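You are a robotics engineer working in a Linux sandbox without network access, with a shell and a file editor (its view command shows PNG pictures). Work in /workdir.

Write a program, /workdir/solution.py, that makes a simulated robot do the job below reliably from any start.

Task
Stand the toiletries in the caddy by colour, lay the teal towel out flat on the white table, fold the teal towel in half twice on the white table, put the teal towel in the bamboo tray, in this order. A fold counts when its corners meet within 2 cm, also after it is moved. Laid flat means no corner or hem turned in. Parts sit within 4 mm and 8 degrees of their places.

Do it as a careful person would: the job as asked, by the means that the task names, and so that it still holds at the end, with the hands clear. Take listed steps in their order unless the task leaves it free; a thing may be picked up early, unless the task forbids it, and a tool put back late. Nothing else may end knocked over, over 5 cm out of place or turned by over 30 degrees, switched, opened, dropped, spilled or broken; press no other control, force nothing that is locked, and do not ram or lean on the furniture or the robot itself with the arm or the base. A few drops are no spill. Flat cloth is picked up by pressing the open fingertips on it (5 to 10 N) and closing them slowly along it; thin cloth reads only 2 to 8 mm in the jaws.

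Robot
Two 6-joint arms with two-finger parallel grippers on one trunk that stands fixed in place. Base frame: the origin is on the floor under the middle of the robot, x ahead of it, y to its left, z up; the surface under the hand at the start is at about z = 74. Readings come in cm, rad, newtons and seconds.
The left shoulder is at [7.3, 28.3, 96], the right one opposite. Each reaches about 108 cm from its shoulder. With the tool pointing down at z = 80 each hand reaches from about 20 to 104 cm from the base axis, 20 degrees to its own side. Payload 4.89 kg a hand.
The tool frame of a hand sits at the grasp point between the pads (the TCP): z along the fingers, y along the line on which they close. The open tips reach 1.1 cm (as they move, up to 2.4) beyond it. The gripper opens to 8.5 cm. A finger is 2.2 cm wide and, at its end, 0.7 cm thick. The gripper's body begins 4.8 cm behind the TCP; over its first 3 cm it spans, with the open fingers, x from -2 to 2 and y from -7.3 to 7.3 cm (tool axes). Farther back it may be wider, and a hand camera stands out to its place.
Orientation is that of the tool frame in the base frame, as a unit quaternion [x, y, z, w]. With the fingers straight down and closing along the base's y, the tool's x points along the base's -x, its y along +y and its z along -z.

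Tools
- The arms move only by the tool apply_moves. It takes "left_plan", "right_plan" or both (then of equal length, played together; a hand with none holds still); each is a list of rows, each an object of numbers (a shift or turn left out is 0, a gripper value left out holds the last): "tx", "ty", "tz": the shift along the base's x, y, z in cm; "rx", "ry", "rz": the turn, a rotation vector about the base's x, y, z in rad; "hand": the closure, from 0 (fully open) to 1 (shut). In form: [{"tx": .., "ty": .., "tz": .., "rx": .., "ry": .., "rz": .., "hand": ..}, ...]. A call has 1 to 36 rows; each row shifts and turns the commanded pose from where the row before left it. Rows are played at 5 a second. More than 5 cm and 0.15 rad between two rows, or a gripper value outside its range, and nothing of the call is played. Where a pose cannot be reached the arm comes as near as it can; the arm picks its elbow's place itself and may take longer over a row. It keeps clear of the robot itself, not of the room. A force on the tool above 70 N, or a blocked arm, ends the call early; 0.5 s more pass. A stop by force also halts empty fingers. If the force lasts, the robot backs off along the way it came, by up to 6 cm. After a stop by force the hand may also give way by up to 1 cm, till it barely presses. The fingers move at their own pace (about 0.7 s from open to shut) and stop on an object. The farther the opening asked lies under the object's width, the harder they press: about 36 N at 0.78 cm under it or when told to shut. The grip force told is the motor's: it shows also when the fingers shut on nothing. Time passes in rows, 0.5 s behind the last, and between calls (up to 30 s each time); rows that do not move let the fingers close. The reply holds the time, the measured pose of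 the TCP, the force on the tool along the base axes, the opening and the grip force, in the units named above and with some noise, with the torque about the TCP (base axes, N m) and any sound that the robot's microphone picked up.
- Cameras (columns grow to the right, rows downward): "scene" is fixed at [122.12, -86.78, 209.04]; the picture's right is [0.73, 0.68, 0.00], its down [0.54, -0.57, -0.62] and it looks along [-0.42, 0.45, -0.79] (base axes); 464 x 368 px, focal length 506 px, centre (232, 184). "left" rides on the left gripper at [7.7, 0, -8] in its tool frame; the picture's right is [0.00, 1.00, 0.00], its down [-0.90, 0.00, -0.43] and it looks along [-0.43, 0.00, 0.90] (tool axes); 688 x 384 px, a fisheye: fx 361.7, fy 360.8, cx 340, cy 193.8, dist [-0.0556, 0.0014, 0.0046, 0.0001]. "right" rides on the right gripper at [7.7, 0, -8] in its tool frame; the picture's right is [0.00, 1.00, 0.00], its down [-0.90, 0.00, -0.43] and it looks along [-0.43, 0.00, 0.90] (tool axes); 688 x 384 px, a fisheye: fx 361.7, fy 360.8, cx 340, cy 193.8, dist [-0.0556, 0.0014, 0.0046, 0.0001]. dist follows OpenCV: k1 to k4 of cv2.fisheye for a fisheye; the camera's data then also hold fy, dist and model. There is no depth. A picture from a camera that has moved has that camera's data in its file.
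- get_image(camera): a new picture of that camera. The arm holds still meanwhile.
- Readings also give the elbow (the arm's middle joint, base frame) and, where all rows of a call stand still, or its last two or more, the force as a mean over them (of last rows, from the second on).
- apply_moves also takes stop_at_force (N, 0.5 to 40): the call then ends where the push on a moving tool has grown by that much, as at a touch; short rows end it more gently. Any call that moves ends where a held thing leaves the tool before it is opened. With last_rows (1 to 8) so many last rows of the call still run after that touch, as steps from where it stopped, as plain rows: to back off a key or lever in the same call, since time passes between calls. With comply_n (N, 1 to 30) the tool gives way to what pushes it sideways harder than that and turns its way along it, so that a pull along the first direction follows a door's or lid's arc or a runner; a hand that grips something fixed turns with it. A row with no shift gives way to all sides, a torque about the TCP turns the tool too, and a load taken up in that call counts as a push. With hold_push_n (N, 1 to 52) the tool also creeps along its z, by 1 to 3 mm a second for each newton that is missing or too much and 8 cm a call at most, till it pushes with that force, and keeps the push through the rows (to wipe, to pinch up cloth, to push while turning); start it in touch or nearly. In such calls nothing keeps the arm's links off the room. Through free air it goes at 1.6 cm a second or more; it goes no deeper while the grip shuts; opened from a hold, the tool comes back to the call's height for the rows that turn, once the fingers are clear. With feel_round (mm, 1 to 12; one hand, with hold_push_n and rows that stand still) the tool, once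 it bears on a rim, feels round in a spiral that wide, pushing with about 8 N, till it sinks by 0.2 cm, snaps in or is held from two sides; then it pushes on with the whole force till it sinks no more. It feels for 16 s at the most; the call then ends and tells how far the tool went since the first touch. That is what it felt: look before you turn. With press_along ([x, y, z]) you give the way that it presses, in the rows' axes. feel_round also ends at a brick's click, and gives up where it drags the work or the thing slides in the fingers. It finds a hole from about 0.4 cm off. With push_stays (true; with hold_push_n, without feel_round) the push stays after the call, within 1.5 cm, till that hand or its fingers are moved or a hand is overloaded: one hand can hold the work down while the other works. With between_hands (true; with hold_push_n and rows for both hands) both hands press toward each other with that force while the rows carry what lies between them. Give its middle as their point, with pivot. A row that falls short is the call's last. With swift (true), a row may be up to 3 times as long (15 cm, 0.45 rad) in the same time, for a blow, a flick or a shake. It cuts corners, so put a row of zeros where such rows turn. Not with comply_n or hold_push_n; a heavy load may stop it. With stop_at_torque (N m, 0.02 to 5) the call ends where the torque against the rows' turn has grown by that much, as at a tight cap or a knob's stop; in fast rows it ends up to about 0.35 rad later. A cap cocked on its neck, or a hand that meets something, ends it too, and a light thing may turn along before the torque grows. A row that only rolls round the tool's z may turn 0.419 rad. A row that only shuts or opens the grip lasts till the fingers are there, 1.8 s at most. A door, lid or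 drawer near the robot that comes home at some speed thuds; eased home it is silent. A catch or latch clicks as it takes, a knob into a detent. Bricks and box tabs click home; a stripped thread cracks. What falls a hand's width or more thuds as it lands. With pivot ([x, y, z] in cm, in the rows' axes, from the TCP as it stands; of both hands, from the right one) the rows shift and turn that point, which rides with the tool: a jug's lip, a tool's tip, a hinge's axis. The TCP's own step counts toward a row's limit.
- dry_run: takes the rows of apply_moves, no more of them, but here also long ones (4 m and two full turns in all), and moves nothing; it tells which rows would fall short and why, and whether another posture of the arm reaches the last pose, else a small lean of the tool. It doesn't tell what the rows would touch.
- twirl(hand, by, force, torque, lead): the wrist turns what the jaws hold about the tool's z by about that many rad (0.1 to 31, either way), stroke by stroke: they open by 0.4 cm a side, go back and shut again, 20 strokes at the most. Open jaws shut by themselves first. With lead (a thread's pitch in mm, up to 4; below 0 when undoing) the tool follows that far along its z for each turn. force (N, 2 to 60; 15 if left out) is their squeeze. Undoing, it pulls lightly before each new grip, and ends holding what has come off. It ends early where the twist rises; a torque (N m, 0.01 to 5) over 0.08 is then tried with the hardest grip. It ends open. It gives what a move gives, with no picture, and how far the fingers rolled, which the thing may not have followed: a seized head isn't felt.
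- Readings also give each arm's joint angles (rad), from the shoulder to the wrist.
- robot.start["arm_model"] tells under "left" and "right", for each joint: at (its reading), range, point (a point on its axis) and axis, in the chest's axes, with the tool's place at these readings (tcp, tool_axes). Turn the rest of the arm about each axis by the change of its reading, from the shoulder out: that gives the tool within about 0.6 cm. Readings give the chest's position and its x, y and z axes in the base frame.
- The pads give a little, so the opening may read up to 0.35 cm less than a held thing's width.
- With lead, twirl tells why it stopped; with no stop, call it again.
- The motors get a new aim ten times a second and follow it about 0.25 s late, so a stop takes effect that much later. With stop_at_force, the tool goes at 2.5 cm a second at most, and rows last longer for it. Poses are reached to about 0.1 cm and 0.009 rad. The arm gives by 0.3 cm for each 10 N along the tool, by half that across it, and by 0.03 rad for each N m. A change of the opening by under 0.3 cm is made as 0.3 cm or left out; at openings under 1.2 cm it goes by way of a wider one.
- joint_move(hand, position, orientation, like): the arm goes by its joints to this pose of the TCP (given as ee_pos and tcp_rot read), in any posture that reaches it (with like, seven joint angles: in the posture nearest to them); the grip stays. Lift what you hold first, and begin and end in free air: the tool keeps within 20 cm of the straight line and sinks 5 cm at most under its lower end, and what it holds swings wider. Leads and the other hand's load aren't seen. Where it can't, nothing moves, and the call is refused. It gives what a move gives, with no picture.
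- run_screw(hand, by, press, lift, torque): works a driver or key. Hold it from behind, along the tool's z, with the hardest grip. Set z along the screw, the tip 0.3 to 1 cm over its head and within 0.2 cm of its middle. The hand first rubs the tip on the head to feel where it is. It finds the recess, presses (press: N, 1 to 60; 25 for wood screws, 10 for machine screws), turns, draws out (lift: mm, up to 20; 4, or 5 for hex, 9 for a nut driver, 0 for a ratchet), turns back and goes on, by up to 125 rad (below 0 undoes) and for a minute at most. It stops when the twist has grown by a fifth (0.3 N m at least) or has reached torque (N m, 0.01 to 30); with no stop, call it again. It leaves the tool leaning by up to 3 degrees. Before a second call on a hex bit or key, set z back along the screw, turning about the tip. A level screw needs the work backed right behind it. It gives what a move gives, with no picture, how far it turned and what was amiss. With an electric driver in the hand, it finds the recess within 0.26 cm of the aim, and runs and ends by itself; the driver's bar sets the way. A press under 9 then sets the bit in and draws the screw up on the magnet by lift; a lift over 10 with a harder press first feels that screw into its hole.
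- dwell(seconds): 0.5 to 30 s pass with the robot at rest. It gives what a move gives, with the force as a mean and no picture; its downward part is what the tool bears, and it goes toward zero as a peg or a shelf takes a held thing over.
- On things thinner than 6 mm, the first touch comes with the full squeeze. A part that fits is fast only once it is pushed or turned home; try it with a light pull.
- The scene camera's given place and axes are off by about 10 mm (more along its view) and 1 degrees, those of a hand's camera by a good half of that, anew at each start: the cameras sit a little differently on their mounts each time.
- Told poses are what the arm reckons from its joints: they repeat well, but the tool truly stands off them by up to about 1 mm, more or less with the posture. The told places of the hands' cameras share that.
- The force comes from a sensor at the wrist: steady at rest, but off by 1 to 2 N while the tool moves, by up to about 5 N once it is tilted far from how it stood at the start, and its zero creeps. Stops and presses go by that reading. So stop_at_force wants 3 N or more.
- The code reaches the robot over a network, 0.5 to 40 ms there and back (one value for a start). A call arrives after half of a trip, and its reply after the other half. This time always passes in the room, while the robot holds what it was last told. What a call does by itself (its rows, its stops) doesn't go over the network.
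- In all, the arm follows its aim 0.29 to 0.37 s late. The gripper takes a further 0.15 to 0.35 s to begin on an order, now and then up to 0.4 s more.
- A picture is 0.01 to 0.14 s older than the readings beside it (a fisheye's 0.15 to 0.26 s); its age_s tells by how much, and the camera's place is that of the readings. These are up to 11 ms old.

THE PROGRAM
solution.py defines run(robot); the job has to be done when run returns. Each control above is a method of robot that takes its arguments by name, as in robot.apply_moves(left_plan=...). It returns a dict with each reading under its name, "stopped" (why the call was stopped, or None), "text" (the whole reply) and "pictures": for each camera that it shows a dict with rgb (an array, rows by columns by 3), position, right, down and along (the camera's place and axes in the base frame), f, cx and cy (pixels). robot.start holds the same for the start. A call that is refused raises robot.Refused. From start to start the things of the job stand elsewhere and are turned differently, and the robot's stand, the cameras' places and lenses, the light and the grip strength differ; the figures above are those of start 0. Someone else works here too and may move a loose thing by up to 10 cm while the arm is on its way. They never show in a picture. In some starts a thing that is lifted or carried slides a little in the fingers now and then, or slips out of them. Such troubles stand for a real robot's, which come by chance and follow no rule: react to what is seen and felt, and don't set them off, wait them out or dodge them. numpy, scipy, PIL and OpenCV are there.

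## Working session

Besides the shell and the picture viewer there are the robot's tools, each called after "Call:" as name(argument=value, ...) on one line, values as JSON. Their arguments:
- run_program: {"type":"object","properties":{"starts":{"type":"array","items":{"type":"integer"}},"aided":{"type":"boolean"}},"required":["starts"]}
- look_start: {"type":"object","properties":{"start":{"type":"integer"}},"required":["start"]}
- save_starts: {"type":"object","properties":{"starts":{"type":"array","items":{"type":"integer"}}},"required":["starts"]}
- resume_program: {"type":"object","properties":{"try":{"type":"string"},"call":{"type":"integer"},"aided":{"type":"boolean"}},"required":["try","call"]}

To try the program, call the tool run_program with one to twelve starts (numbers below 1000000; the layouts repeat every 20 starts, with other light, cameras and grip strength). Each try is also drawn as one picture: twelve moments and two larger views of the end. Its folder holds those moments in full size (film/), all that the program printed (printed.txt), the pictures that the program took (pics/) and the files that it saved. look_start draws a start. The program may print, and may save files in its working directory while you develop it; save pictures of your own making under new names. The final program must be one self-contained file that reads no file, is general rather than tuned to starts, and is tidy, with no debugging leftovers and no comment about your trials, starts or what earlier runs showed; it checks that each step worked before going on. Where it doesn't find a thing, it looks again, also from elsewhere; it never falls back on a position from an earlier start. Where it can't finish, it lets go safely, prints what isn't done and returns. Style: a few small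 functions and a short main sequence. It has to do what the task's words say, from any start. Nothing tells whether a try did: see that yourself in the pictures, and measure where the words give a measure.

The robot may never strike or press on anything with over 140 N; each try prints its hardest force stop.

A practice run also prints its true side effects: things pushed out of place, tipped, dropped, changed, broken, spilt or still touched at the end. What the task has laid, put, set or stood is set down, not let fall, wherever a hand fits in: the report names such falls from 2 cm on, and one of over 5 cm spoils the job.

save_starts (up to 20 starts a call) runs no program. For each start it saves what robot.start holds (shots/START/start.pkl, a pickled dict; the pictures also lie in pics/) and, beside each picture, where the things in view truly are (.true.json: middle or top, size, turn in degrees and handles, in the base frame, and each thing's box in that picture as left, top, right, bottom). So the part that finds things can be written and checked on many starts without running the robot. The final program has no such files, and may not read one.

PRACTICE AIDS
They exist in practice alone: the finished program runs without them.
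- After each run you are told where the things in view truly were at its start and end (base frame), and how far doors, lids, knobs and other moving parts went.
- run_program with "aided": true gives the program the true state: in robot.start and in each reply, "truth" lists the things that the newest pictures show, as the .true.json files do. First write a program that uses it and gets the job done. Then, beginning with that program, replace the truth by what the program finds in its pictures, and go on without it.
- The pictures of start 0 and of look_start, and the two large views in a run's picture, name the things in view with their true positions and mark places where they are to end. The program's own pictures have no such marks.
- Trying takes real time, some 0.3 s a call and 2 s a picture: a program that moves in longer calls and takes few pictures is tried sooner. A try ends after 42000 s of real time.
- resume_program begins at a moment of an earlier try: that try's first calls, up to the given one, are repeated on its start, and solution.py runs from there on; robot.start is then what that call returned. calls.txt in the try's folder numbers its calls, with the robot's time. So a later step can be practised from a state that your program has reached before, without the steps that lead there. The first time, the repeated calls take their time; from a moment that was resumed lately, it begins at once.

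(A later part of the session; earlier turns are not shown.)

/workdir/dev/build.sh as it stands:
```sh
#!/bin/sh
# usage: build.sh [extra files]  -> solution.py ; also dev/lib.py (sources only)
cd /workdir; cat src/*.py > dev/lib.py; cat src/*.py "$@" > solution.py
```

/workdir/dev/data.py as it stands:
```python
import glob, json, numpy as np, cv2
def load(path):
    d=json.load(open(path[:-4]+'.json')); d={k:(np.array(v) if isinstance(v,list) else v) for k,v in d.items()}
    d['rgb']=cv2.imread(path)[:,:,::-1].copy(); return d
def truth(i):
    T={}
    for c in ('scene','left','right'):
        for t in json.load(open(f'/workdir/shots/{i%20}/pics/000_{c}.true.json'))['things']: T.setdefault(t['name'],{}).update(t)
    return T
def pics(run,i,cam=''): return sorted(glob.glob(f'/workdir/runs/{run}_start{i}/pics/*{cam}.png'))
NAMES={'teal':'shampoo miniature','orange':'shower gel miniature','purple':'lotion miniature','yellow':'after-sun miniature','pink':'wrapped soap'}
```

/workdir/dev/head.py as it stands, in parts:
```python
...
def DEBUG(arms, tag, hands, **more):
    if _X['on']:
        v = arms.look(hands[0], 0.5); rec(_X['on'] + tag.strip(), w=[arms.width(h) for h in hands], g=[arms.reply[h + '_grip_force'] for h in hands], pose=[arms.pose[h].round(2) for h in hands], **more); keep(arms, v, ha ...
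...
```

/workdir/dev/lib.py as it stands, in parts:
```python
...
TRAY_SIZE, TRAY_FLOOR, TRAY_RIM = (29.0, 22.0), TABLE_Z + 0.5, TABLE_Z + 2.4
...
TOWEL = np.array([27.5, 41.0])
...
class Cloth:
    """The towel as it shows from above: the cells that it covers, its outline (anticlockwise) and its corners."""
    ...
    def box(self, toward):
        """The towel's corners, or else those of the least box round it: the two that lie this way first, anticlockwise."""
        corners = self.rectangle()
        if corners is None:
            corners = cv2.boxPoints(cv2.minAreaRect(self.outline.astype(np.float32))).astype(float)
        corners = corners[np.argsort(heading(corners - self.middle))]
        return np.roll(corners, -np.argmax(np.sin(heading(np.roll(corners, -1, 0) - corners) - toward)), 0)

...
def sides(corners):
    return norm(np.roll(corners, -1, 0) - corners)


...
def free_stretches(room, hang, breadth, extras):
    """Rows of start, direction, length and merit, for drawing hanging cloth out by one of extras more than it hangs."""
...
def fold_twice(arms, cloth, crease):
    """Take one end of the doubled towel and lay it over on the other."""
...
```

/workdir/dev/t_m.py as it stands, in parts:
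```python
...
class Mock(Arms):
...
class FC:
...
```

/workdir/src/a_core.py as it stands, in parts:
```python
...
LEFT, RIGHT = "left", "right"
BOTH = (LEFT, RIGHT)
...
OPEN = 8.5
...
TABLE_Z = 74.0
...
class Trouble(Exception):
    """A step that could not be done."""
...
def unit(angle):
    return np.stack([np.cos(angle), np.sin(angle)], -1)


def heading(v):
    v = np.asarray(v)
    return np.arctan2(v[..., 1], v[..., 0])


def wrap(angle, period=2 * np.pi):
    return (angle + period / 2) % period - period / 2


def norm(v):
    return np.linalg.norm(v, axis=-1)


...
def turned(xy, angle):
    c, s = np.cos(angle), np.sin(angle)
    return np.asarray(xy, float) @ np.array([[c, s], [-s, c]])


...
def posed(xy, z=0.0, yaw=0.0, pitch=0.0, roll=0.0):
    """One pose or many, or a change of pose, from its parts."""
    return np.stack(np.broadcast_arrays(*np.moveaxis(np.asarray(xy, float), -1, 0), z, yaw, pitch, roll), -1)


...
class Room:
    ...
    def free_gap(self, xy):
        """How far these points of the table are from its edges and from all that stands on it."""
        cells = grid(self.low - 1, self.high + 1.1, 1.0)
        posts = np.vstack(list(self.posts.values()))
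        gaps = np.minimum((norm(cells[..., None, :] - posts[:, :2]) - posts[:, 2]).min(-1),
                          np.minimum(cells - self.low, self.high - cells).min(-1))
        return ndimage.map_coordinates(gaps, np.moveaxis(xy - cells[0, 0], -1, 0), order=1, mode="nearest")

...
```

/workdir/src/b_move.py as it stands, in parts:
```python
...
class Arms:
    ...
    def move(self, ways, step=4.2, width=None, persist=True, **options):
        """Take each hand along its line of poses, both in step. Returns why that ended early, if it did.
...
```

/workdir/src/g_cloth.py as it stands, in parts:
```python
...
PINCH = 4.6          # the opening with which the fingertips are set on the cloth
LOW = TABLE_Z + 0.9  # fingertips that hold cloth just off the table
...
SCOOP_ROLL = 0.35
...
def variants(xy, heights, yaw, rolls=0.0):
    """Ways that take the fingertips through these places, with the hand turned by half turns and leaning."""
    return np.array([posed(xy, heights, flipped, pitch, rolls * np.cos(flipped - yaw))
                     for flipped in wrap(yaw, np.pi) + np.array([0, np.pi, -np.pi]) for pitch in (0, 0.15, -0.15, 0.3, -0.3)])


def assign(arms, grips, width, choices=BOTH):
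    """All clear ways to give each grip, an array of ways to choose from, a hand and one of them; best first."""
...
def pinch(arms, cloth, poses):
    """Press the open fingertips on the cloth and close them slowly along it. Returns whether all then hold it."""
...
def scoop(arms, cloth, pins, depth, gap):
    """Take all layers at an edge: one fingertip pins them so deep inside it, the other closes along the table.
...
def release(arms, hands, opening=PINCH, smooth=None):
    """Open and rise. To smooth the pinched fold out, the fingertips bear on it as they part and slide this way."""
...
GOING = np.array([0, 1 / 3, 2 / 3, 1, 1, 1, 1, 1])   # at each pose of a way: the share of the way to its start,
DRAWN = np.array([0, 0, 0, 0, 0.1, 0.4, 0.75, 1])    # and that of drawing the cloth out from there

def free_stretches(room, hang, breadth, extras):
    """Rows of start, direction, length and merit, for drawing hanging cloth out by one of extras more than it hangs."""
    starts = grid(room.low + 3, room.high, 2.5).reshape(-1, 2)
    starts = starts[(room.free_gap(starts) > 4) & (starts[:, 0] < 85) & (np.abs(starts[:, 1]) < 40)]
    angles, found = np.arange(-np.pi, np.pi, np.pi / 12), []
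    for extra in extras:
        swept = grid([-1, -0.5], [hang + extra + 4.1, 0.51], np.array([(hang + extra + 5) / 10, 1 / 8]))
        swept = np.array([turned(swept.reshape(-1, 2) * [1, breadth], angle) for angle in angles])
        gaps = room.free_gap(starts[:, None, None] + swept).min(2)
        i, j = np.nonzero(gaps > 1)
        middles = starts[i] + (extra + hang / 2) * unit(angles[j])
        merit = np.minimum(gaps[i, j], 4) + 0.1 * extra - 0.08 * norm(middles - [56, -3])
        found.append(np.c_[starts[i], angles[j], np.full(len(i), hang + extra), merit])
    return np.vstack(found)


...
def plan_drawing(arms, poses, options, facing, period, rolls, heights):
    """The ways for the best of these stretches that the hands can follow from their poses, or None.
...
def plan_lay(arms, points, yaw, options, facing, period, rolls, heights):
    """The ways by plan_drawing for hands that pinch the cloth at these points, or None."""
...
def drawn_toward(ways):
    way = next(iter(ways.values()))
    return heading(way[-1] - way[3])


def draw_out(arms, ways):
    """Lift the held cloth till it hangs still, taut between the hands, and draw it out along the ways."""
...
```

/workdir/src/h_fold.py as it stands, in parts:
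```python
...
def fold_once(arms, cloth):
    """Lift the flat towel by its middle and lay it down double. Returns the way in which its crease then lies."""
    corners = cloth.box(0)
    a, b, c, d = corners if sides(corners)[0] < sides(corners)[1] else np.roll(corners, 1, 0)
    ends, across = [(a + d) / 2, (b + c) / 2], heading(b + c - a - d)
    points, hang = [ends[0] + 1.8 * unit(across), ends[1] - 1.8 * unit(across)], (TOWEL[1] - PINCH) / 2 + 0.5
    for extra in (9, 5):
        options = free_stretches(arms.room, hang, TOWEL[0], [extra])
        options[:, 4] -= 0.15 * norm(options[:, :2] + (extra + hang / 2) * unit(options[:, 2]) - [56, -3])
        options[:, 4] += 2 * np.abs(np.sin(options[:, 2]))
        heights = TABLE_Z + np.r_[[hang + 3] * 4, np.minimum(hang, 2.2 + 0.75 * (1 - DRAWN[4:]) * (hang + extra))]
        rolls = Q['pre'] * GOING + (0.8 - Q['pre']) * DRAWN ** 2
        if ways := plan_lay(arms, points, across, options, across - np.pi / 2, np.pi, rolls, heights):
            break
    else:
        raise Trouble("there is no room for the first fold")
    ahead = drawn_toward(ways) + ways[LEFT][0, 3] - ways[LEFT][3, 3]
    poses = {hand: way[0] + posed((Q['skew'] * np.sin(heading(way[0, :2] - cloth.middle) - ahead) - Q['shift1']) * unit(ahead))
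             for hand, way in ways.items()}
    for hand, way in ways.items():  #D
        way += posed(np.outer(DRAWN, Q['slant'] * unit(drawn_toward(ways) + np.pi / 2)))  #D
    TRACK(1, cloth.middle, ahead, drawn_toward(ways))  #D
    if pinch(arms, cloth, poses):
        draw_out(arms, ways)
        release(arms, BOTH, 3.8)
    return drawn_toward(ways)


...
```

```bash
cd /workdir && cat src/e_items.py; cat dev/res.py; cat dev/an7.py; cat dev/vw.py
```

```text
# ---------------------------------------------------------------- getting to know the room

ASIDE = {LEFT: posed([48, 34], 114), RIGHT: posed([48, -42], 114)}
GRIP_HEIGHT = 4.2    # the fingertips, above a toiletry's foot
SQUEEZE = -0.6       # the least reckoned clearance with which the fingers still feel their way down


def survey(arms):
    """Find the table and what is on it, and learn how the hand cameras truly sit."""
    room = arms.room
    views = [View(arms.robot.start["pictures"][hand]) for hand in BOTH]
    for x, y, pitch in ((46, 23, 0.6), (58, 24, 0.3), (50, 16, 0.0), (42, 20, 0.3)):
        arms.move({hand: [posed([x, y * SIDE[hand]], 108, 0, pitch)] for hand in BOTH})
        views += [arms.look(hand) for hand in BOTH]
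        find_table(room, views)
        find_vase(room, views)
        room.tray, room.caddy = find_tray(room, views), find_caddy(room, views[::2])
        if len(views) > 4 and room.tray is not None and room.caddy is not None:
            break
    else:
        raise Trouble("the tray or the caddy is not to be seen")
    calibrate(arms, RIGHT, ((45, 1.2, 0, 0), (30, 1.6, 0, 6), (32, 0, 0.44, -5), (35, -1.6, 0.7, 0)))
    arms.travel({RIGHT: ASIDE[RIGHT]})
    views = views[::2] + calibrate(arms, LEFT, ((38, 0, 0.44, 0), (25, 2.0, 0.44, 7), (25, 0, 0.2, -7),
                                                (25, -0.8, 0, 7), (25, -2.0, 0.44, -7)))
    for view in views:
        view.remount(arms.mount[LEFT])
    for name in SIZES:
        remember(room, name, max((find_item(room, view, name) for view in views), key=lambda found: found[1])[0])
    cells = grid(room.low, room.high, 2.0)
    room.posts["towel"] = lifted(lifted(cells[evidence(views, "teal", lifted(cells, TABLE_Z + 1)) > 0], 1), TABLE_Z - 2)


def calibrate(arms, hand, stands):
    """Look at the caddy from these distances, yaws, pitches and offsets, and fit the camera's mount."""
    room = arms.room
    if hand == RIGHT:
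        arms.travel({LEFT: posed([66, 28], 112)})
    for _ in range(3):
        views = [arms.inspect(hand, on_caddy(room.caddy, [0, 0]) + aside * lifted(unit(yaw + np.pi / 2), 0),
                              distance, yaw, pitch) for distance, yaw, pitch, aside in stands]
        frame = find_caddy(room, views[-2:])
        frame, mount, counts = fit_caddy(views, room.caddy if frame is None else frame, np.zeros(6), (20, 10, 4, 2))
        log("cal", hand, mount[:3], np.degrees(mount[3:]), counts, caddy_error(frame))  #D
        if max(counts) > 90:
            set_caddy(room, frame)
        if sorted(counts)[1] > 90:
            arms.mount[hand] = mount
            return views
    raise Trouble(f"the {hand} camera does not get a good look at the caddy")


def set_caddy(room, frame):
    room.caddy = frame
    room.posts["caddy"] = box_posts(frame, CADDY_SIZE, CADDY_TOP, 1.8)
    for name, item in room.items.items():
        if item.seated:
            remember(room, name, seat(room, name))


def remember(room, name, item):
    room.items.pop(name, None) if item is None else room.items.update({name: item})
    room.posts[name] = np.zeros((0, 4)) if item is None else item.posts()


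def seat(room, name):
    """The toiletry as it stands in its own place in the caddy."""
    item = Item(name, on_caddy(room.caddy, [PLACES[name], 0], CADDY_FLOOR),
                Rotation.from_euler("z", room.caddy[2]).as_matrix())
    item.seated = True
    return item


def track_caddy(arms, view):
    """Correct the caddy's place by this view, or look for it anew. Returns whether it was where expected."""
    room = arms.room
    frame, _, (count,) = fit_caddy([view], room.caddy, reaches=(6, 3, 2))
    log("   caddy", count, caddy_error(frame))  #D
    if count >= 40:
        set_caddy(room, frame)
        return True
    for yaw in (0, 1.2, -1.2):
        view = arms.inspect(LEFT, on_caddy(room.caddy, [0, 0]), 40, yaw, 0.2, floor=CRUISE_Z + 3)
        frame = find_caddy(room, [view])
        if frame is not None:
            frame, _, (count,) = fit_caddy([view], frame)
            if count >= 50:
                there = norm(frame - room.caddy) < 0.5
                set_caddy(room, frame)
                return there
    raise Trouble("the caddy is not to be seen")


def locate(arms, name):
    """Find a toiletry on the table and fix its place from two sides: where it was last seen, else anywhere."""
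    room = arms.room
    spots = [[x, y] for y in (0.8, 0.55, 0.25) for x in (0.25, 0.7)] * TABLE_SIZE + room.low
    stands = [(lifted(spot, TABLE_Z), 42, 0) for spot in spots]
    if name in room.items:
        stands = [(room.items[name].middle(), distance, yaw) for distance, yaw in ((23, 0.7), (38, -0.5))] + stands
    for point, distance, yaw in stands:
        views = [arms.inspect(LEFT, point, distance, yaw, -0.1)]
        item = find_item(room, views[0], name)[0]
        for turn in (-1.5, 1.5, -0.7):
            if item is None:
                break
            views.append(arms.inspect(LEFT, item.middle(), 22, yaw + turn, -0.1))
            again = find_item(room, views[-1], name)[0]
            for guess in (again, item) if again else (item,):
                both, score = fit_item(views[-2:], guess, (6, 4, 2))
                log("   both", round(score, 2), both.stands(), item_error(both))  #D
                if score > 0.42 and (both.stands() or again and not (item.stands() or again.stands())):
                    remember(room, name, both if both.stands() or name == SOAP else right_way_round(views[-2:], both))
                    return room.items[name]
            item = again or item
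    raise Trouble(f"the {name} toiletry is not to be seen")


# ---------------------------------------------------------------- standing the toiletries in the caddy

def way_down(arms, item, poses, widths):
    """For each pose that grips this item, the clearance on the way down to it with these openings."""
    but = (item.name, "caddy") if item.seated else (item.name,)
    return np.array([min(arms.room.clearance(LEFT, [raised(pose, up) for up in (0, 3, 7, 13)], width, but).min(), 1.6)
                     for pose, width in zip(poses, np.broadcast_to(widths, len(poses)))])


def upright_grips(item, pitch):
    """Poses that grip a standing item at this pitch, and the width that each holds."""
    step = np.pi / 2 if item.name == SOAP else np.pi / 12
    yaws = np.arange(-np.pi, np.pi, step) + heading(item.axes[:, 0]) % step * (item.name == SOAP)
    across = np.abs(np.sin(yaws - heading(item.axes[:, 0]))) > 0.7
    return posed(item.foot[:2], item.foot[2] + GRIP_HEIGHT, yaws, pitch), np.where(across, item.size[0], item.size[1])


def plan_grip(arms, item, pitches=(0, 0.2, 0.4, -0.2, 0.6, -0.4)):
    """The best way to take a standing item and put it in its place: clearance, both poses and the width held."""
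    best, goal = None, seat(arms.room, item.name)
    for pitch in pitches:
        (takes, widths), (puts, put_widths) = upright_grips(item, pitch), upright_grips(goal, pitch)
        take_gaps, put_gaps = way_down(arms, item, takes, widths + 2.2), way_down(arms, goal, puts, put_widths + 1.0)
        gaps = np.minimum.outer(take_gaps, put_gaps) - 9 * np.not_equal.outer(widths, put_widths)
        turns = np.abs(np.subtract.outer(takes[:, 3], puts[:, 3])) + np.abs(takes[:, 3:4]) + np.abs(puts[:, 3])
        scores = gaps + 0.2 * np.add.outer(take_gaps, put_gaps) - 0.8 * abs(pitch) - 0.04 * turns - 0.1 * put_widths
        i, j = np.unravel_index(scores.argmax(), scores.shape)
        if best is None or scores[i, j] > best[0]:
            best = scores[i, j], gaps[i, j], takes[i], puts[j], widths[i]
    return best[1:]


def holds(arms, width):
    return abs(arms.width(LEFT) - width + 0.1) < 0.45


def let_go(arms, width):
    """Open a little, so that the item can right itself between the fingers, and rise."""
    arms.grip([LEFT], [width + 0.3] * 3 + [width + 1.0])
    arms.move({LEFT: [at_height(arms.pose[LEFT], max(CRUISE_Z, arms.pose[LEFT][2]))]}, step=2.0)


def take(arms, item, pose, width):
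    """Grip the item, if a last look finds it still in its place. Returns whether it is held."""
    opening = min(width + 2.2, OPEN)
    arms.travel({LEFT: raised(pose, 9)}, width=opening)
    seen, score = fit_item([arms.look(LEFT)], item, (8, 4, 2))
    log("   over", round(score, 2), item_error(seen))  #D
    if score < 0.12 or norm(seen.middle() - item.middle()) > 0.7:
        return False
    if not arms.move({LEFT: [pose]}, step=1.5, stop_at_force=5):
        arms.grip([LEFT], np.linspace(width + 1.4, width - 0.8, 6))
        log("   grip", arms.width(LEFT), width)  #D
        if holds(arms, width):
            return True
    let_go(arms, opening - 1.0)
    return False


def set_down(arms, pose, width):
    """Set the held item on the table by this pose, or else where the hand is, feeling for the table."""
    if holds(arms, width):
        with contextlib.suppress(Trouble):
            arms.travel({LEFT: raised(pose, 3)}, step=2.5)
    if holds(arms, width):
        arms.move({LEFT: [at_height(arms.pose[LEFT], min(pose[2], arms.pose[LEFT][2]) - 1)]}, step=0.2, stop_at_force=4)
    let_go(arms, width)


def rim_contact(arms):
    """Press the held item lightly on what stops it, and tell from the torque where on its foot that is."""
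    loads = []
    for by in (-0.13, 0.55):
        arms.move({LEFT: [raised(arms.pose[LEFT], by)]})
        arms.reply = arms.robot.dwell(seconds=0.5)
        loads.append(np.r_[arms.force(LEFT), arms.reply["left_ft_torque"]])
    force, torque = np.split(loads[0] - loads[1], 2)
    foot = TIP * tool_axes(arms.pose[LEFT])[:, 2] - GRIP_HEIGHT * UP
    log("      load", force, torque)  #D
    return np.cross(UP, 100 * torque - np.cross(foot, force))[:2] / max(force[2], 1) * (force[2] > 1)


def ease_in(arms, name, pose, width):
    """Lower the item into its hole; where it meets the rim, lift it and shift away from there."""
    rim = pose[2] + CADDY_TOP - CADDY_FLOOR
    pose, last = raised(pose, -0.5), np.zeros(2)
    for _ in range(14):
        arms.move({LEFT: [at_height(pose, arms.pose[LEFT][2])]})
        arms.move({LEFT: [pose]}, step=0.15, stop_at_force=4)
        log("   down", round(arms.pose[LEFT][2] - rim, 2), truth_offset(name))  #D
        if not holds(arms, width):
            return False
        if arms.pose[LEFT][2] < rim - 1.0:
            arms.grip([LEFT], [width - 0.8] * 3, hold_push_n=4, press_along=[0, 0, -1])
            return True
        contact = turned(rim_contact(arms), -arms.room.caddy[2]) / SIZES[name][:2]
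        away = -contact / (norm(contact) + 1e-6)
        log("      away", away, contact)  #D
        pose[:2] += turned(away * (0.17 if away @ last > 0.7 else 0.1), arms.room.caddy[2])
        last = away
    arms.move({LEFT: [at_height(arms.pose[LEFT], CRUISE_Z)]}, step=2.0)
    return False


def square_up(arms, soap, width):
    """Close once on the two faces of the soap that are not this far apart: that sets it true to the hand."""
    poses, widths = map(np.concatenate, zip(*(upright_grips(soap, pitch) for pitch in (0, 0.3, -0.3))))
    gaps = way_down(arms, soap, poses, widths + 2.2) - 9 * (widths == width)
    k = np.argmax(gaps - np.abs(poses[:, 3:5]) @ [0.04, 0.8])
    if gaps[k] > 0.3 and take(arms, soap, poses[k], widths[k]):
        let_go(arms, widths[k])


def line_up(arms, name, put, width):
    """Bring the held item down to just over its hole, looking at the caddy twice. Returns the pose that seats it."""
    room, yaw = arms.room, put[3] - arms.room.caddy[2]
    arms.travel({LEFT: at_height(put, CRUISE_Z)}, step=2.2)
    for above in (5.0, 1.3):
        if not (holds(arms, width) and track_caddy(arms, arms.look(LEFT))):
            raise Trouble("the toiletry has slipped or the caddy has moved")
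        put = np.r_[seat(room, name).at([0, 0, GRIP_HEIGHT]), put[3] + wrap(room.caddy[2] + yaw - put[3]), put[4:]]
        arms.move({LEFT: [at_height(put, arms.pose[LEFT][2])]}, step=2.2)
        arms.move({LEFT: [at_height(put, CADDY_TOP + GRIP_HEIGHT + above)]}, step=1.0, stop_at_force=5)
    return put


def stow(arms, item):
    """Take a standing item to its place in the caddy, or else put it back. Returns whether it went home."""
    gap, pose, put, width = plan_grip(arms, item)
    log(item.name, item_error(item), "gap", round(gap, 2), pose, put, width)  #D
    if gap < SQUEEZE:
        raise Trouble(f"there is no room to take the {item.name} toiletry")
    if item.name == SOAP:
        square_up(arms, item, width)
    if not take(arms, item, pose, width):
        return False
    with contextlib.suppress(Trouble):
        if ease_in(arms, item.name, line_up(arms, item.name, put, width), width):
            let_go(arms, width)
            return True
    set_down(arms, pose, width)
    return False


def plan_righting(arms, item, width, lean, sense):
    """Clearance and poses to take a lying item by a grip that leans toward its top and to set it on a free spot.

    From a good lean it is swung upright; else it is laid there so that it can be taken that way next.
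    """
    room, point, upright = arms.room, item.at([0, 0, GRIP_HEIGHT - 0.8]), lean > 0.3
    pose = posed(point[:2], max(TABLE_Z + 0.5 + 0.8 * abs(lean), point[2] - 0.6),
                 heading(sense * item.axes[:, 2]), sense * lean)
    spots = grid([35, -10], [80, 40], 5).reshape(-1, 2)
    z, pitch = (TABLE_Z + GRIP_HEIGHT - 0.8, sense * (lean - np.pi / 2)) if upright else pose[[2, 4]]
    puts = posed(spots[np.argsort(-room.free_gap(spots))[:16], None], z, np.arange(-3, 3.1, 0.5), pitch).reshape(-1, 6)
    then = raised(puts, 7) if upright else posed(puts[:, :2], z + 0.7, puts[:, 3], sense * 0.8)
    gaps = np.min([room.clearance(LEFT, poses, width + 1, [item.name]) for poses in (puts, raised(puts, 14), then)], 0)
    k = np.argmax(np.minimum(gaps, 3) + 0.3 * np.minimum(room.free_gap(puts[:, :2]), 10)
                  - 0.05 * norm(puts[:, :2] - [55, 15]) - 0.1 * abs(puts[:, 3] - pose[3]))
    return min(way_down(arms, item, [pose], width + 2.2)[0], gaps[k]), upright, pose, puts[k]


def stand_up(arms, item):
    """Set a lying item on its foot, or at least move it to where that can be done."""
    width = item.size[1 if abs(item.axes[2, 0]) > 0.7 else 0]
    plans = [plan_righting(arms, item, width, lean, sense) for lean in (0.8, 0.6, 0.4, 0, -0.3, -0.6) for sense in (1, -1)]
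    gap, upright, pose, put = max(plans, key=lambda plan: min(plan[0], 1.2) + 0.8 * plan[1])
    log(item.name, "lies", item_error(item), "gap", round(gap, 2), pose, put)  #D
    if gap < SQUEEZE:
        raise Trouble(f"there is no room to take the {item.name} toiletry")
    if take(arms, item, pose, width):
        set_down(arms, put, width)
        remember(arms.room, item.name, Item(item.name, lifted(put[:2], TABLE_Z), np.eye(3)))


def is_seated(arms, name):
    """Whether the item's colour shows where it would stand in the caddy, from one side or the other."""
    for turn in (np.pi / 2, -np.pi / 2, np.pi / 2):
        view = arms.inspect(LEFT, seat(arms.room, name).middle(), 24, wrap(arms.room.caddy[2] + turn), 0.0)
        if track_caddy(arms, view):
            item = seat(arms.room, name)
            facing = item.size[0] / 2 * unit(heading(view.position - item.foot))
            body = item.foot + np.linspace([[0, 0, 0.6], [*facing, 3.2]], [[0, 0, 3], [*facing, 0.68 * item.size[2]]], 9)
            seen = fit_item([view], item, (4, 2))[0]
            log("   seated", evidence([view], name, body).T.ravel().round(1), seen.foot - item.foot, truth_offset(name))  #D
            if (evidence([view], name, body) > 0.3).sum() >= 4 and norm(seen.foot - item.foot) < 0.6:
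                return True
    return False


def stand_toiletries(arms):
    """Put each toiletry in its place, those that are easy to get at first, and try again where it fails."""
    room, tries = arms.room, dict.fromkeys(SIZES, 0)

    def ease(name):
        item = room.items.get(name)
        return (min(plan_grip(arms, item)[0], 1.0) if item and item.stands() else 0) - 0.3 * tries[name]

    while left := [name for name in SIZES if name not in room.items or not room.items[name].seated]:
        name = max(left, key=ease)
        tries[name] += 1
        if tries[name] > 12:
            raise Trouble(f"the {name} toiletry would not go into the caddy")
        try:
            item = locate(arms, name)
            if not item.stands():
                stand_up(arms, item)
            elif stow(arms, item):
                remember(room, name, seat(room, name))
        except Trouble as trouble:
            log("TROUBLE", trouble)  #D
            tries[name] += 3
            if is_seated(arms, name):
                remember(room, name, seat(room, name))
        if name in room.items and room.items[name].seated and not is_seated(arms, name):
            remember(room, name, None)
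    room.posts.pop("towel", None)

def resumed(robot):
    room = Room(); arms = Arms(robot, room); robot.get_image(camera='scene')
    tb = np.array([65.0, -5.0]); room.low, room.high = tb - [34, 59], tb + [34, 59]
    set_caddy(room, np.array([45.3, 37.3, 1.5533430342749532])); room.posts['vase'] = np.array([[*(tb + [25, 45]), 7, 89.5]])
    room.tray = np.r_[tb + [-15, -37.5], 0]; room.posts['tray'] = tray_posts(room.tray)
    for k in SIZES: remember(room, k, seat(room, k))
    arms.mount = {h: np.array(v) for h, v in {'right': [0.16, 0.02, -0.49, 0.0047, 0.0058, 0.004], 'left': [-0.37, -0.49, 1.7, 0.0037, 0.0054, -0.0037]}.items()}
    return arms

import sys; sys.path.insert(0,'/workdir/dev')
from an5 import *
D=load(sys.argv[1]); what=sys.argv[2]
def g(a): return ' '.join(f'{x:.1f}' for x in np.ravel(a))
def b1(r): R=r['R']; return g((R[1]-R[0])[:2])+'|'+g((R[3]-R[2])[:2])
def b2(r): R=r['R']; return g(R[1:,0])+'|'+g(R[1:,1])
def zz(r): R=r['R']; return g(R[0,2]-R[1:,2])+'|'+g(R[1:,1])
if what=='1':
    for X in (0,1):
        A=np.array([np.r_[(d['1done']['R'][1]-d['1done']['R'][0])[:2],(d['1done']['R'][3]-d['1done']['R'][2])[:2]] for d in D.values() if '1done' in d and d['par']['X']==X])
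        print(X,len(A),A.mean(0),A.std(0),np.sort(np.maximum(np.hypot(*A[:,:2].T),np.hypot(*A[:,2:].T))))
    print(np.bincount([d['0done']['tries'] for d in D.values()]),len(D))
for (i,s),d in D.items():
    P=d['par']; Q=P['Q2']
    if what==P['kind'] and '2done' in d:
        b=d['2before']['R']; pre=g([b[1,0]-b[0,0],b[2,0]-b[3,0],b[1,1]-b[0,1],b[2,1]-b[3,1]])
        if what[0]=='B': print(i,Q['opening'],Q['force'],Q['gap'],'g',g(d['2pinched']['g']),'pre',pre,'UP',zz(d['2up']),'DN',b2(d['2down']),'END',b2(d['2done']),'W',g(worst(d['2done']['R'])))
        else: print(i,*[Q[k] for k in ('opening','force','gap','margin','side','arc','smooth')],'g',g(d['2pinched']['g'] if Q['gap'] else d['2pinched']['w']),'pre',pre,'H',g(d['2half']['R'][1,:2]),'DN',g(d['2down']['R'][1:,0]),'END',b2(d['2done']),'W',g(worst(d['2done']['R'])))
import sys,gzip,pickle,glob,numpy as np,cv2
sys.path.insert(0,'/workdir/dev')
import lib
run=sys.argv[1]; out=[]
for a in sys.argv[2:]:
    if a.isdigit(): run=a; continue
    p=glob.glob(f'/workdir/runs/{run}_start*/v_{a}.pkz')[0]; d=pickle.load(gzip.open(p)); v=lib.View(d['pic'],d['mount'])
    im=np.ascontiguousarray(d['pic']['rgb'][...,::-1])
    for k,c in enumerate(v.project(d['C'])): cv2.circle(im,tuple(int(x) for x in c),3,[(0,0,255),(0,200,255),(0,255,0),(255,0,255)][k],1)
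    cv2.putText(im,a,(50,20),0,.6,(0,0,255),2); out.append(im)
while len(out)%2: out.append(out[0]*0)
cv2.imwrite('/workdir/dev/m.png',np.vstack([np.hstack(out[i:i+2]) for i in range(0,len(out),2)]))
```

```bash
cd /workdir && sed -n 80,140p dev/fold8.py; cat dev/an5.py | head -40; cat dev/t_9.py; ls runs | tail -20
```

```text
def strokes(arms, ways, widths):
    plans = {}
    for hand, poses in ways.items():
        plans[hand + '_plan'], arms.aim[hand] = arms.rows(hand, poses); arms.pose[hand] = np.array(poses[-1])
        for r, w in zip(plans[hand + '_plan'], list(widths[1:]) + [widths[-1]]): r['hand'] = closure(w)
    arms.note(arms.robot.apply_moves(**plans), list(ways))
def fold_a(arms, cloth, Q, closed):
    toward = turned(closed, np.pi / 2 * Q.get('hand', 1)); a, b, c, d = edge_frame(cloth, toward); deep = Q['d']; opening = deep + 1.0
    e = unit(heading(b - a)); u = unit(heading(c + d - a - b)); h0 = heading(-u); grips = []; s = np.array([0, 0.03, 0.25, 0.45, 0.55, 0.75, 0.9, 1])
    for p, q in ((a + Q['inset'][0] * e, d + Q['inset'][0] * e), (b - Q['inset'][1] * e, c - Q['inset'][1] * e)):
        p, q = p + deep * u, q - (deep - Q['shift']) * u; z = LOW + 1.5 * s + 0.9 * np.minimum(s, 1 - s) * norm(q - p) + 1.5 * (s > 0) * (s < 0.4)
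        w = variants(p + s[:, None] * (q - p), z, h0 + np.pi / 2); w[..., 5] = np.interp(s, [0, 0.5, 1], [Q['R'], -0.1, -Q['roll']]) * np.sin(w[..., 3] - h0); grips.append(w)
    found = assign(arms, grips, 4.0)
    if not found: return None
    ways = found[0]; hands = list(ways); track(2, cloth.middle, e, u, u)
    if 'teal towel' in _S['T']: o = _X['order']; _X.update(order=[o[1], o[0], o[3], o[2]], u=heading(u), v=-_X['v'])
    sense = {h: np.sign(ways[h][0, 5]) for h in hands}; A = {h: lifted(ways[h][0, :2], 75.0) for h in hands}
    def at(h, w, r): return scoop_pose(A[h], ways[h][0, 3], w, sense[h] * r) + posed([0, 0], pitch=ways[h][0, 4])
    arms.travel({h: at_height(at(h, opening, 0.03), HOVER) for h in hands}, floor=HOVER + 3, width=opening)
    for h in hands:
        first = at(h, opening, 0.03); arms.move({h: [at_height(first, 78)]}); arms.move({h: [raised(first, -0.8)]}, step=0.3, stop_at_force=5)
        A[h][2] += arms.pose[h][2] - first[2] - 0.1; log('   stack', A[h][2] - 74, arms.force(h))
    S = {h: scoop_way(A[h], ways[h][0, 3], sense[h], TABLE_Z, opening, Q['gap'], Q['R']) for h in hands}; widths = S[hands[0]][1]
    S = {h: S[h][0] + posed([0, 0], pitch=ways[h][0, 4]) for h in hands}
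    arms.move({h: S[h][:1] for h in hands}); strokes(arms, S, widths); arms.grip(hands, widths[-1:]); hands.sort(key=lambda h: arms.pose[h][:2] @ closed); DEBUG(arms, 'pinched', hands)
    arms.move({h: ways[h][1:5] for h in hands}, step=2.0); DEBUG(arms, 'up', hands)
    arms.move({h: ways[h][5:] for h in hands}, step=1.5); DEBUG(arms, 'dn', hands)
    if 'out' in Q:
        w, z, r = Q['out']; arms.grip(hands, np.linspace(1.2, w, 4))
        arms.move({h: [np.r_[arms.pose[h][:2] + k * u, 74 + zz, arms.pose[h][3:5], -sense[h] * rr] for k, zz, rr in ((1.0, z, r), (deep + w / 2 + 1.5, z, r), (deep + w / 2 + 2.5, 9, 0))] for h in hands}, step=0.9)
    else: release(arms, hands, 3.8)
    return -u
import json,glob,sys,numpy as np,itertools
np.set_printoptions(precision=1,suppress=True,linewidth=220)
def load(run):
    D={}
    for f in glob.glob(f'/workdir/runs/{run}_start*/rec.jsonl'):
        s=int(f.split('start')[1].split('/')[0])
        for l in open(f):
            r=json.loads(l); r['R']=np.array(r['R']); r['s']=s; D.setdefault((r['id'],s),{'par':r['par'],'s':s})[r['tag']]=r
    return dict(sorted(D.items()))
def f(a): return ' '.join(f'{x:4.1f}' for x in np.ravel(a))
def worst(R,d=2): return max(np.linalg.norm((a-b)[:d]) for a,b in itertools.combinations(R,2))
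import sys; sys.path.insert(0,'/workdir/dev')
from t_m import *
G['DEBUG']=lambda *a,**k: None
FC.box=Cloth.box; FC.middle=property(lambda s:s.r.mean(0)); FC.area=600
R=[]; G['TRACK']=lambda s,m,a,b: R.append(b) if s==2 else None
for k in map(int,sys.argv[1:]):
    a=Mock(k); out=''; t0=time.time(); R.clear(); info=[]
    for j,ang in enumerate((0,.5,1.0,1.57,2.1,2.6)):
        try:
            c=np.array([[58,-3],[68,3],[52,-6]][j%3]); cr=fold_once(a.home(),FC(c,np.array([41,27.5]),ang)); out+='.'
            c=np.mean([a.pose[h][:2] for h in BOTH],0)-unit(cr)*11; info.append((*c.round().astype(int).tolist(),round(float(cr),1)))
            fold_twice(a.home(),FC(c,np.array([20.3,27.5]),cr),cr); out+='.'
            put_in_tray(a.home(),FC(c-7*unit(cr+np.pi/2),np.array([20.3,14.3]),cr),cr); out+='. '
        except Trouble as e: out+='x '; info.append(str(e)[-12:])
    print(k,a.tb,out,round(time.time()-t0,1),[r for r in R if r<.8],info if 'x' in out else '')
015_start37
015_start38
015_start39
015_start40
015_start41
015_start42
015_start43
016_start38
017_start38
018_start38
019_start38
020_start38
021_start38
022_start38
023_start38
024_start38
025_start38
026_start38
027_start38
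028_start38
```

```bash
cd /workdir && python - <<'E'
import re
p='src/h_fold.py'; s=open(p).read()
s=s.replace("""    for extra in (9, 5):
        options = free_stretches(arms.room, hang, TOWEL[0], [extra])
""","""    for extra, sideways in ((9, 0.8), (5, 0.8), (5, 0)):
        options = free_stretches(arms.room, hang, TOWEL[0], [extra])
        options = options[np.abs(np.sin(options[:, 2])) >= sideways]
""")
s=s.replace("""        options[:, 4] += 2 * np.abs(np.sin(options[:, 2]))
""","""        options[:, 4] += 3 * np.abs(np.sin(options[:, 2]))
""")
open(p,'w').write(s)
E
sh dev/build.sh; cat dev/t_m.py | head -40; (timeout 560 python dev/t_9.py 0 2 4 6 8 10 > /tmp/a.txt &  timeout 560 python dev/t_9.py 1 3 5 7 9 11 > /tmp/b.txt; wait; cat /tmp/a.txt /tmp/b.txt)
```

```text
import sys, time; sys.path.insert(0,'/workdir/dev')
from data import truth
src=open('/workdir/solution.py').read(); G={}; exec(src,G); globals().update({k:v for k,v in G.items() if not k.startswith('__')})
G['log']=lambda *a: V and print(*a); G['DEBUG']=lambda *a: None; V=0
class Rob:
    Refused=KeyError
    def __init__(s,a): s.a=a
    def dwell(s,**k): return s.a.reply
    def apply_moves(s,**k): assert all(len(v)<=36 for v in k.values()); return s.a.reply
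    def dry_run(s,**k): return {'text':''}
class Mock(Arms):
    def __init__(s,i):
        T=truth(i); room=s.room=Room(); tb=s.tb=np.array(T['white table']['top'][:2]); room.low,room.high=tb-[34,59],tb+[34,59]
        set_caddy(room,np.r_[T['caddy']['centre'][:2],np.radians(T['caddy']['yaw'])]); room.posts['vase']=np.array([[*(tb+[25,45]),7,89.5]])
        room.tray=np.r_[tb+[-15,-37.5],0]; room.posts['tray']=tray_posts(room.tray)
        for k in SIZES: remember(room,k,seat(room,k))
        s.pose={h:np.array(ASIDE[h],float) for h in BOTH}; s.robot=Rob(s); s.aim={h:(np.zeros(3),np.eye(3)) for h in BOTH}
        s.reply={'stopped':None,**{h+k:v for h in BOTH for k,v in (('_gripper_width',.6),('_force',[0,0,0]))}}
    def move(s,ways,*a,**k):
        for h in ways: s.pose[h]=np.array(ways[h][-1],float)
    def grip(s,*a,**k): pass
    def note(s,*a): [s.pose[h].__setitem__(2,85) for h in a[1]]
    def look(s,*a): pass
    def home(s): s.travel(WATCHING,width=OPEN); return s
class FC:
    def __init__(s,c,size,ang): s.r=np.array(c)+turned(np.array([[1,1],[-1,1],[-1,-1],[1,-1]])*size/2,ang)
    def rectangle(s): return s.r
    corners=range(4); inward=np.zeros((4,2))
    outline=property(lambda s: s.r)
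    def drift(s,*a): return np.zeros(2),0
G['table_view']=lambda *a: None
G['find_tray']=lambda *a: None
0 [ 70. -10.] ... ... ... ... ... ...  13.0 [] 
2 [65. -5.] ... ... ... ... ... ...  14.8 [0.65, 0.65, 0.65, 0.65] 
4 [ 65. -10.] ... ... ... .x .x ...  12.0 [] [(59, -10, -1.8), (59, -10, -1.8), (59, -10, -1.8), (62, 12, -1.6), ' second fold', (62, 12, -1.6), ' second fold', (49, -8, 1.6)]
6 [60.  0.] ... ... ... ... ... ...  3.9 [0.65, 0.65, 0.65] 
8 [60.  0.] ... ... ... ... ... ...  3.7 [0.65, 0.65, 0.65] 
10 [55.  0.] ... ... ... ... ... ...  4.0 [0.5, 0.5, 0.5] 
1 [ 55. -10.] ... ... ... ... ... ...  4.9 [0.65, 0.65, 0.65, 0.5, 0.5, 0.5] 
3 [55. -5.] ... ... ... ... ... ...  4.0 [0.5, 0.5, 0.5] 
5 [60.  0.] ... ... ... ... ... ...  4.0 [0.65, 0.65, 0.65] 
7 [55. -5.] ... ... ... ... ... ...  3.9 [0.5, 0.5, 0.5] 
9 [ 60. -10.] ... ... ... ... ... ...  3.8 [0.65, 0.65, 0.65] 
11 [65. -5.] ... ... ... ... ... ...  3.8 [0.65, 0.65, 0.65] 
```

```bash
cd /workdir && cat > dev/t_10.py <<'E'
import sys; sys.path.insert(0,'/workdir/dev')
from t_m import *
G['DEBUG']=lambda *a,**k: None
FC.box=Cloth.box; FC.middle=property(lambda s:s.r.mean(0)); FC.area=600
R=[]
class Stop(Exception): pass
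def TR(s,m,a,b): R.append(b); raise Stop
G['TRACK']=TR
for k in map(int,sys.argv[1:]):
    a=Mock(k); print(k,a.tb,a.room.caddy.round(1))
    for y in (12,2,-8):
        out=''
        for cr in (1.57,-1.57):
            for x in (44,50,56,62,68,74):
                try: fold_twice(a,FC([x,y],np.array([20.3,27.5]),cr),cr)
                except Stop: out+=f'{R[-1]:5.2f}'
                except Trouble: out+='    x'
            out+='  |'
        print('   ',y,out)
E
timeout 560 python dev/t_10.py 0 1 4 6 10
```

```text
0 [ 70. -10.] [53.5 26.5 -1.5]
    12     x    x    x    x    x    x  |    x    x    x    x    x    x  |
    2  0.80 0.80 0.80 0.65 0.50    x  | 0.80 0.80 0.80 0.80 0.80    x  |
    -8  0.80 0.80 0.80 0.65    x    x  | 0.80 0.80 0.80 0.80 0.80    x  |
1 [ 55. -10.] [34.2 19.7 -1.6]
    12     x    x 0.65    x    x    x  |    x    x    x 0.80    x    x  |
    2     x    x 0.65    x    x    x  |    x    x 0.50 0.80    x    x  |
    -8  0.80 0.80 0.65    x    x    x  | 0.80 0.80 0.80 0.80    x    x  |
4 [ 65. -10.] [41.  23.  -1.5]
    12     x    x    x 0.50    x    x  |    x    x    x    x 0.80    x  |
    2  0.80    x    x 0.50 0.50    x  | 0.80    x    x 0.80 0.80    x  |
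    -8  0.80 0.80 0.80 0.65    x    x  | 0.80 0.80 0.80 0.80 0.65    x  |
6 [60.  0.] [43.4 41.5 -0.1]
    12  0.80 0.80 0.80 0.50    x    x  | 0.80 0.80 0.80 0.80 0.80    x  |
    2  0.80 0.80 0.80 0.50    x    x  | 0.80 0.80 0.80 0.80 0.80    x  |
    -8  0.80 0.80 0.80 0.50    x    x  | 0.80 0.80 0.80 0.80 0.80    x  |
10 [55.  0.] [32.8 34.5 -1. ]
    12  0.80 0.80 0.65    x    x    x  | 0.80 0.80 0.80 0.80    x    x  |
    2  0.80 0.80 0.65    x    x    x  | 0.80 0.80 0.80 0.80    x    x  |
    -8  0.80 0.80 0.65    x    x    x  | 0.80 0.80 0.80 0.80    x    x  |
```

```bash
cd /workdir && python - <<'E'
p='src/g_cloth.py'; s=open(p).read()
s=s.replace('''def free_stretches(room, hang, breadth, extras):
    """Rows of start, direction, length and merit, for drawing hanging cloth out by one of extras more than it hangs."""
''','''def free_stretches(room, hang, breadth, extras, within=np.inf):
    """Rows of start, direction, length and merit, for drawing hanging cloth out by one of extras more than it hangs.

    It then lies within this distance of the spot where the hands have the most room.
    """
    roomy = (room.low + room.high) / 2 * [0.5, 1] + [25, -1]
''')
s=s.replace('''        gaps = room.free_gap(starts[:, None, None] + swept).min(2)
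        i, j = np.nonzero(gaps > 1)
        middles = starts[i] + (extra + hang / 2) * unit(angles[j])
        merit = np.minimum(gaps[i, j], 4) + 0.1 * extra - 0.08 * norm(middles - [56, -3])
''','''        gaps = room.free_gap(starts[:, None, None] + swept).min(2)
        away = norm(starts[:, None] + (extra + hang / 2) * unit(angles) - roomy)
        i, j = np.nonzero((gaps > 1) & (away < within))
        merit = np.minimum(gaps[i, j], 4) + 0.1 * extra - 0.08 * away[i, j]
''')
open(p,'w').write(s)
E
cat > src/h_fold.py <<'E'


# ---------------------------------------------------------------- folding the towel

Q = dict(shift1=0.45, skew=0.2, pre=0.0, slant=0.0, d2=4.0, gap2=1.2, shift2=0.8, inset2=2.6, open2=3.8, d3=7.0, gap3=0.0, aside=2.5, roll3=0.5)  #D


def toward_robot(crease):
    """The direction of the second fold: square to the way in which the first crease lies, and toward the robot."""
    return wrap(crease + np.pi / 2, np.pi) + np.pi


def fold_once(arms, cloth):
    """Lift the flat towel by its middle and lay it down double. Returns the way in which its crease then lies."""
    corners = cloth.box(0)
    a, b, c, d = corners if sides(corners)[0] < sides(corners)[1] else np.roll(corners, 1, 0)
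    ends, across = [(a + d) / 2, (b + c) / 2], heading(b + c - a - d)
    points, hang = [ends[0] + 1.8 * unit(across), ends[1] - 1.8 * unit(across)], (TOWEL[1] - PINCH) / 2 + 0.5
    for extra, sideways, within in ((9, 0.8, 7), (5, 0.8, 7), (5, 0.4, 10), (5, 0, 25)):
        options = free_stretches(arms.room, hang, TOWEL[0], [extra], within)
        options = options[np.abs(np.sin(options[:, 2])) >= sideways]
        options[:, 4] += 3 * np.abs(np.sin(options[:, 2]))
        heights = TABLE_Z + np.r_[[hang + 3] * 4, np.minimum(hang, 2.2 + 0.75 * (1 - DRAWN[4:]) * (hang + extra))]
        rolls = Q['pre'] * GOING + (0.8 - Q['pre']) * DRAWN ** 2
        if ways := plan_lay(arms, points, across, options, across - np.pi / 2, np.pi, rolls, heights):
            break
    else:
        raise Trouble("there is no room for the first fold")
    crease = drawn_toward(ways)
    ahead, skew = crease + ways[LEFT][0, 3] - ways[LEFT][3, 3], Q['skew'] * np.sin(crease - toward_robot(crease))
    poses = {hand: way[0] + posed((skew * np.sin(heading(way[0, :2] - cloth.middle) - ahead) - Q['shift1']) * unit(ahead))
             for hand, way in ways.items()}
    for hand, way in ways.items():  #D
        way -= posed(np.outer(DRAWN, Q['slant'] * unit(toward_robot(crease))))  #D
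    TRACK(1, cloth.middle, ahead, crease, extra=extra)  #D
    if pinch(arms, cloth, poses):
        draw_out(arms, ways)
        release(arms, BOTH, 3.8)
    return crease


def fold_twice(arms, cloth, crease):
    """Take the far end of the doubled towel and lay it over on the near one."""
    a, b, c, d = cloth.box(toward_robot(crease) + np.pi)
    depth, along, over = Q['d2'], unit(heading(b - a)), unit(heading(c + d - a - b))
    shares = np.array([0, 0.03, 0.25, 0.45, 0.55, 0.75, 0.9, 1])
    lines = [(first + aside + depth * over, last + aside - (depth - Q['shift2']) * over)
             for first, last, aside in ((a, d, Q['inset2'] * along), (b, c, -Q['inset2'] * along))]
    heights = LOW + np.array([0, 2.1, 6.3, 8.7, 8.9, 5.6, 3.2, 1.5]) + 0.9 * np.minimum(shares, 1 - shares) * 2 * (4 - depth)
    for roll in (0.8, 0.65, 0.5):
        rolls = np.interp(shares, [0, 0.5, 1], [-SCOOP_ROLL, 0.1, roll])
        grips = [variants(p + np.outer(shares, q - p), heights, heading(over) + np.pi / 2, rolls) for p, q in lines]
        for ways in assign(arms, grips, 4.0)[:1]:
            TRACK(2, cloth.middle, heading(over), roll)  #D
            if scoop(arms, cloth, {hand: way[0] for hand, way in ways.items()}, depth, Q['gap2']):
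                DEBUG(arms, "pinched", sorted(ways, key=lambda h: ways[h][0, :2] @ unit(crease)))  #D
                arms.move({hand: way[1:] for hand, way in ways.items()}, step=1.6)
                DEBUG(arms, "down", sorted(ways, key=lambda h: ways[h][0, :2] @ unit(crease)))  #D
                release(arms, BOTH, Q['open2'])
            return
    raise Trouble("there is no room for the second fold")


def put_in_tray(arms, cloth, crease, over):
    """Take the folded towel by its hems, let it hang and lay it in the tray. Returns by how much that turned it."""
    room, depth, extra = arms.room, Q['d3'], 3.0
    a, b, c, d = cloth.box(crease + np.pi)
    ahead, length = heading(a + b - c - d), norm(a + b - c - d) / 2
    aside = Q['aside'] * np.sin(over - ahead)
    pin, hang = (a + b) / 2 + turned([-depth, aside], ahead), length - depth + 0.3
    options = np.array([[*room.tray[:2] + turned([0.8 - length / 2 - extra, aside], way), wrap(way), hang + extra, 0]
                        for way in (room.tray[2], room.tray[2] + np.pi)])
    heights = TRAY_FLOOR + np.r_[[hang + 5] * 4, hang + 0.5, 2.2 + 0.95 * (1 - DRAWN[5:]) * (hang + extra)]
    lifting = pin - np.outer([0, 0, 4, hang - 3], unit(ahead)), [LOW, LOW + 1.2, LOW + 7, heights[0]]
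    for lifts in assign(arms, [variants(*lifting, ahead + np.pi / 2, SCOOP_ROLL * np.array([0.2, 1, 1, 0.6]))], OPEN, [RIGHT]):
        lift = lifts[RIGHT]
        if ways := plan_drawing(arms, {RIGHT: lift[-1]}, options, ahead, 2 * np.pi, 0.2 + (Q['roll3'] - 0.2) * DRAWN ** 2, heights):
            TRACK(3, cloth.middle, 0, lift[0, 4])  #D
            if not scoop(arms, cloth, {RIGHT: lift[0]}, depth, Q['gap3']):
                return 0
            DEBUG(arms, "pinched", [RIGHT])  #D
            TRACK(4, cloth.middle, drawn_toward(ways) - ahead, 0)  #D
            arms.move({RIGHT: lift[1:]}, step=2.0)
            draw_out(arms, ways)
            release(arms, [RIGHT], 3.8)
            return drawn_toward(ways) - ahead
    raise Trouble("there is no way to take the towel to the tray")
E
sed -i "s/lambda s,m,a,b: R.append/lambda s,m,a,b,**k: R.append/; s/put_in_tray(a.home(),FC(c-7\*unit(cr+np.pi\/2),np.array(\[20.3,14.3\]),cr),cr)/put_in_tray(a.home(),FC(c+7*unit(toward_robot(cr)),np.array([20.3,14.3]),cr),cr,toward_robot(cr))/; s/info if 'x' in out else ''/info if 'x' in out or 1 else ''/" dev/t_9.py
sh dev/build.sh; (timeout 560 python dev/t_9.py 0 2 4 6 8 10 12 14 16 18 > /tmp/a.txt &  timeout 560 python dev/t_9.py 1 3 5 7 9 11 13 15 17 19 > /tmp/b.txt; wait; cat /tmp/a.txt /tmp/b.txt)
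```

```text
0 [ 70. -10.] ... ... ... ... ... ...  8.5 [] [(59, -15, -1.8), (59, -9, 1.6), (59, -9, 1.6), (59, -9, 1.6), (54, -8, 1.6), (54, -3, 1.6)]
2 [65. -5.] ... ... ... ... ... ...  4.7 [0.65, 0.65, 0.65, 0.65] [(62, -12, -1.8), (62, -12, -1.8), (62, -12, -1.8), (62, -12, -1.8), (54, -5, 2.1), (54, -5, 2.1)]
4 [ 65. -10.] ... ... ... ... ... ...  9.0 [] [(59, -12, -1.8), (56, -9, 1.6), (56, -9, 1.6), (56, -9, 1.6), (55, -6, 1.8), (49, -8, 1.6)]
6 [60.  0.] ... ... ... ... ... ...  4.2 [] [(54, -3, -2.1), (54, -3, -1.6), (54, -3, -1.6), (54, 1, 1.6), (54, 1, 1.6), (54, 1, 1.6)]
8 [60.  0.] ... ... ... ... ... ...  4.5 [] [(54, -3, -2.1), (54, -3, -1.6), (54, -3, -1.6), (54, 1, 1.6), (54, 1, 1.6), (54, 1, 1.6)]
10 [55.  0.] ... ... ... ... ... ...  4.2 [] [(52, 0, -2.1), (52, -3, -1.6), (52, -3, -1.6), (51, 1, 1.6), (51, 1, 1.6), (51, 1, 1.6)]
12 [65.  0.] ... ... ... ... ... ...  4.2 [] [(57, -5, -1.8), (57, -3, -1.6), (57, -3, -1.6), (56, 3, 1.6), (56, 3, 1.6), (56, 3, 1.6)]
14 [65. -5.] ... ... ... ... ... ...  6.9 [] [(57, -5, -1.8), (59, -8, -1.6), (59, -8, -1.6), (59, -8, -1.6), (53, -4, 1.8), (53, -4, 1.8)]
16 [65.  5.] ... ... ... ... ... ...  4.9 [] [(56, 6, 1.6), (54, 0, -1.6), (54, 0, -1.6), (56, 6, 1.6), (56, 6, 1.6), (56, 6, 1.6)]
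18 [65. -5.] ... ... ... ... ... ...  4.2 [] [(57, -5, -1.8), (57, -8, -1.6), (57, -8, -1.6), (54, 1, 1.6), (54, 1, 1.6), (54, 1, 1.6)]
1 [ 55. -10.] ... ... ... ... ... ...  7.0 [] [(54, -10, 1.3), (54, -10, 1.3), (54, -10, 1.3), (51, -12, 1.6), (54, -5, 2.1), (54, -5, 2.1)]
3 [55. -5.] ... ... ... ... ... ...  4.0 [] [(49, -5, 1.3), (52, -8, -1.6), (52, -8, -1.6), (51, -2, 1.6), (51, -2, 1.6), (51, -2, 1.6)]
5 [60.  0.] ... ... ... ... ... ...  4.5 [] [(54, -3, -2.1), (54, -3, -1.6), (54, -3, -1.6), (54, 1, 1.6), (54, 1, 1.6), (54, 1, 1.6)]
7 [55. -5.] ... ... ... ... ... ...  4.1 [0.65, 0.65, 0.65] [(57, -5, -1.8), (54, -8, -1.6), (54, -8, -1.6), (54, -2, 1.3), (54, -2, 1.3), (54, -2, 1.3)]
9 [ 60. -10.] ... ... ... ... ... ...  6.0 [] [(54, -10, 1.3), (54, -10, 1.3), (54, -10, 1.3), (54, -9, 1.6), (49, -7, 1.6), (51, -6, 1.6)]
11 [65. -5.] ... ... ... ... ... ...  4.1 [] [(57, -5, -1.8), (57, -8, -1.6), (57, -8, -1.6), (54, 1, 1.6), (54, 1, 1.6), (54, 1, 1.6)]
13 [ 60. -10.] ... ... ... ... .x .x  6.5 [0.65] [(59, -12, -1.8), (56, -12, 1.6), (56, -12, 1.6), (56, -12, 1.6), (51, -7, -2.1), ' second fold', (51, -7, -2.1), ' second fold']
15 [60.  0.] ... ... ... ... ... ...  3.6 [] [(54, -3, -2.1), (57, -3, -1.6), (57, -3, -1.6), (56, 0, 1.3), (56, 0, 1.3), (56, 0, 1.3)]
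17 [60.  0.] ... ... ... ... ... ...  4.1 [0.65, 0.65, 0.65, 0.5, 0.5] [(54, -3, -2.1), (54, -3, -2.1), (54, -3, -2.1), (49, 1, 2.1), (57, 3, -1.8), (57, 3, -1.8)]
19 [ 60. -10.] ... ... ... ... .x .x  6.3 [0.65, 0.65, 0.5, 0.65] [(59, -12, -1.8), (59, -12, -1.8), (51, -10, 1.0), (59, -12, -1.8), (51, -7, -2.1), ' second fold', (51, -7, -2.1), ' second fold']
```

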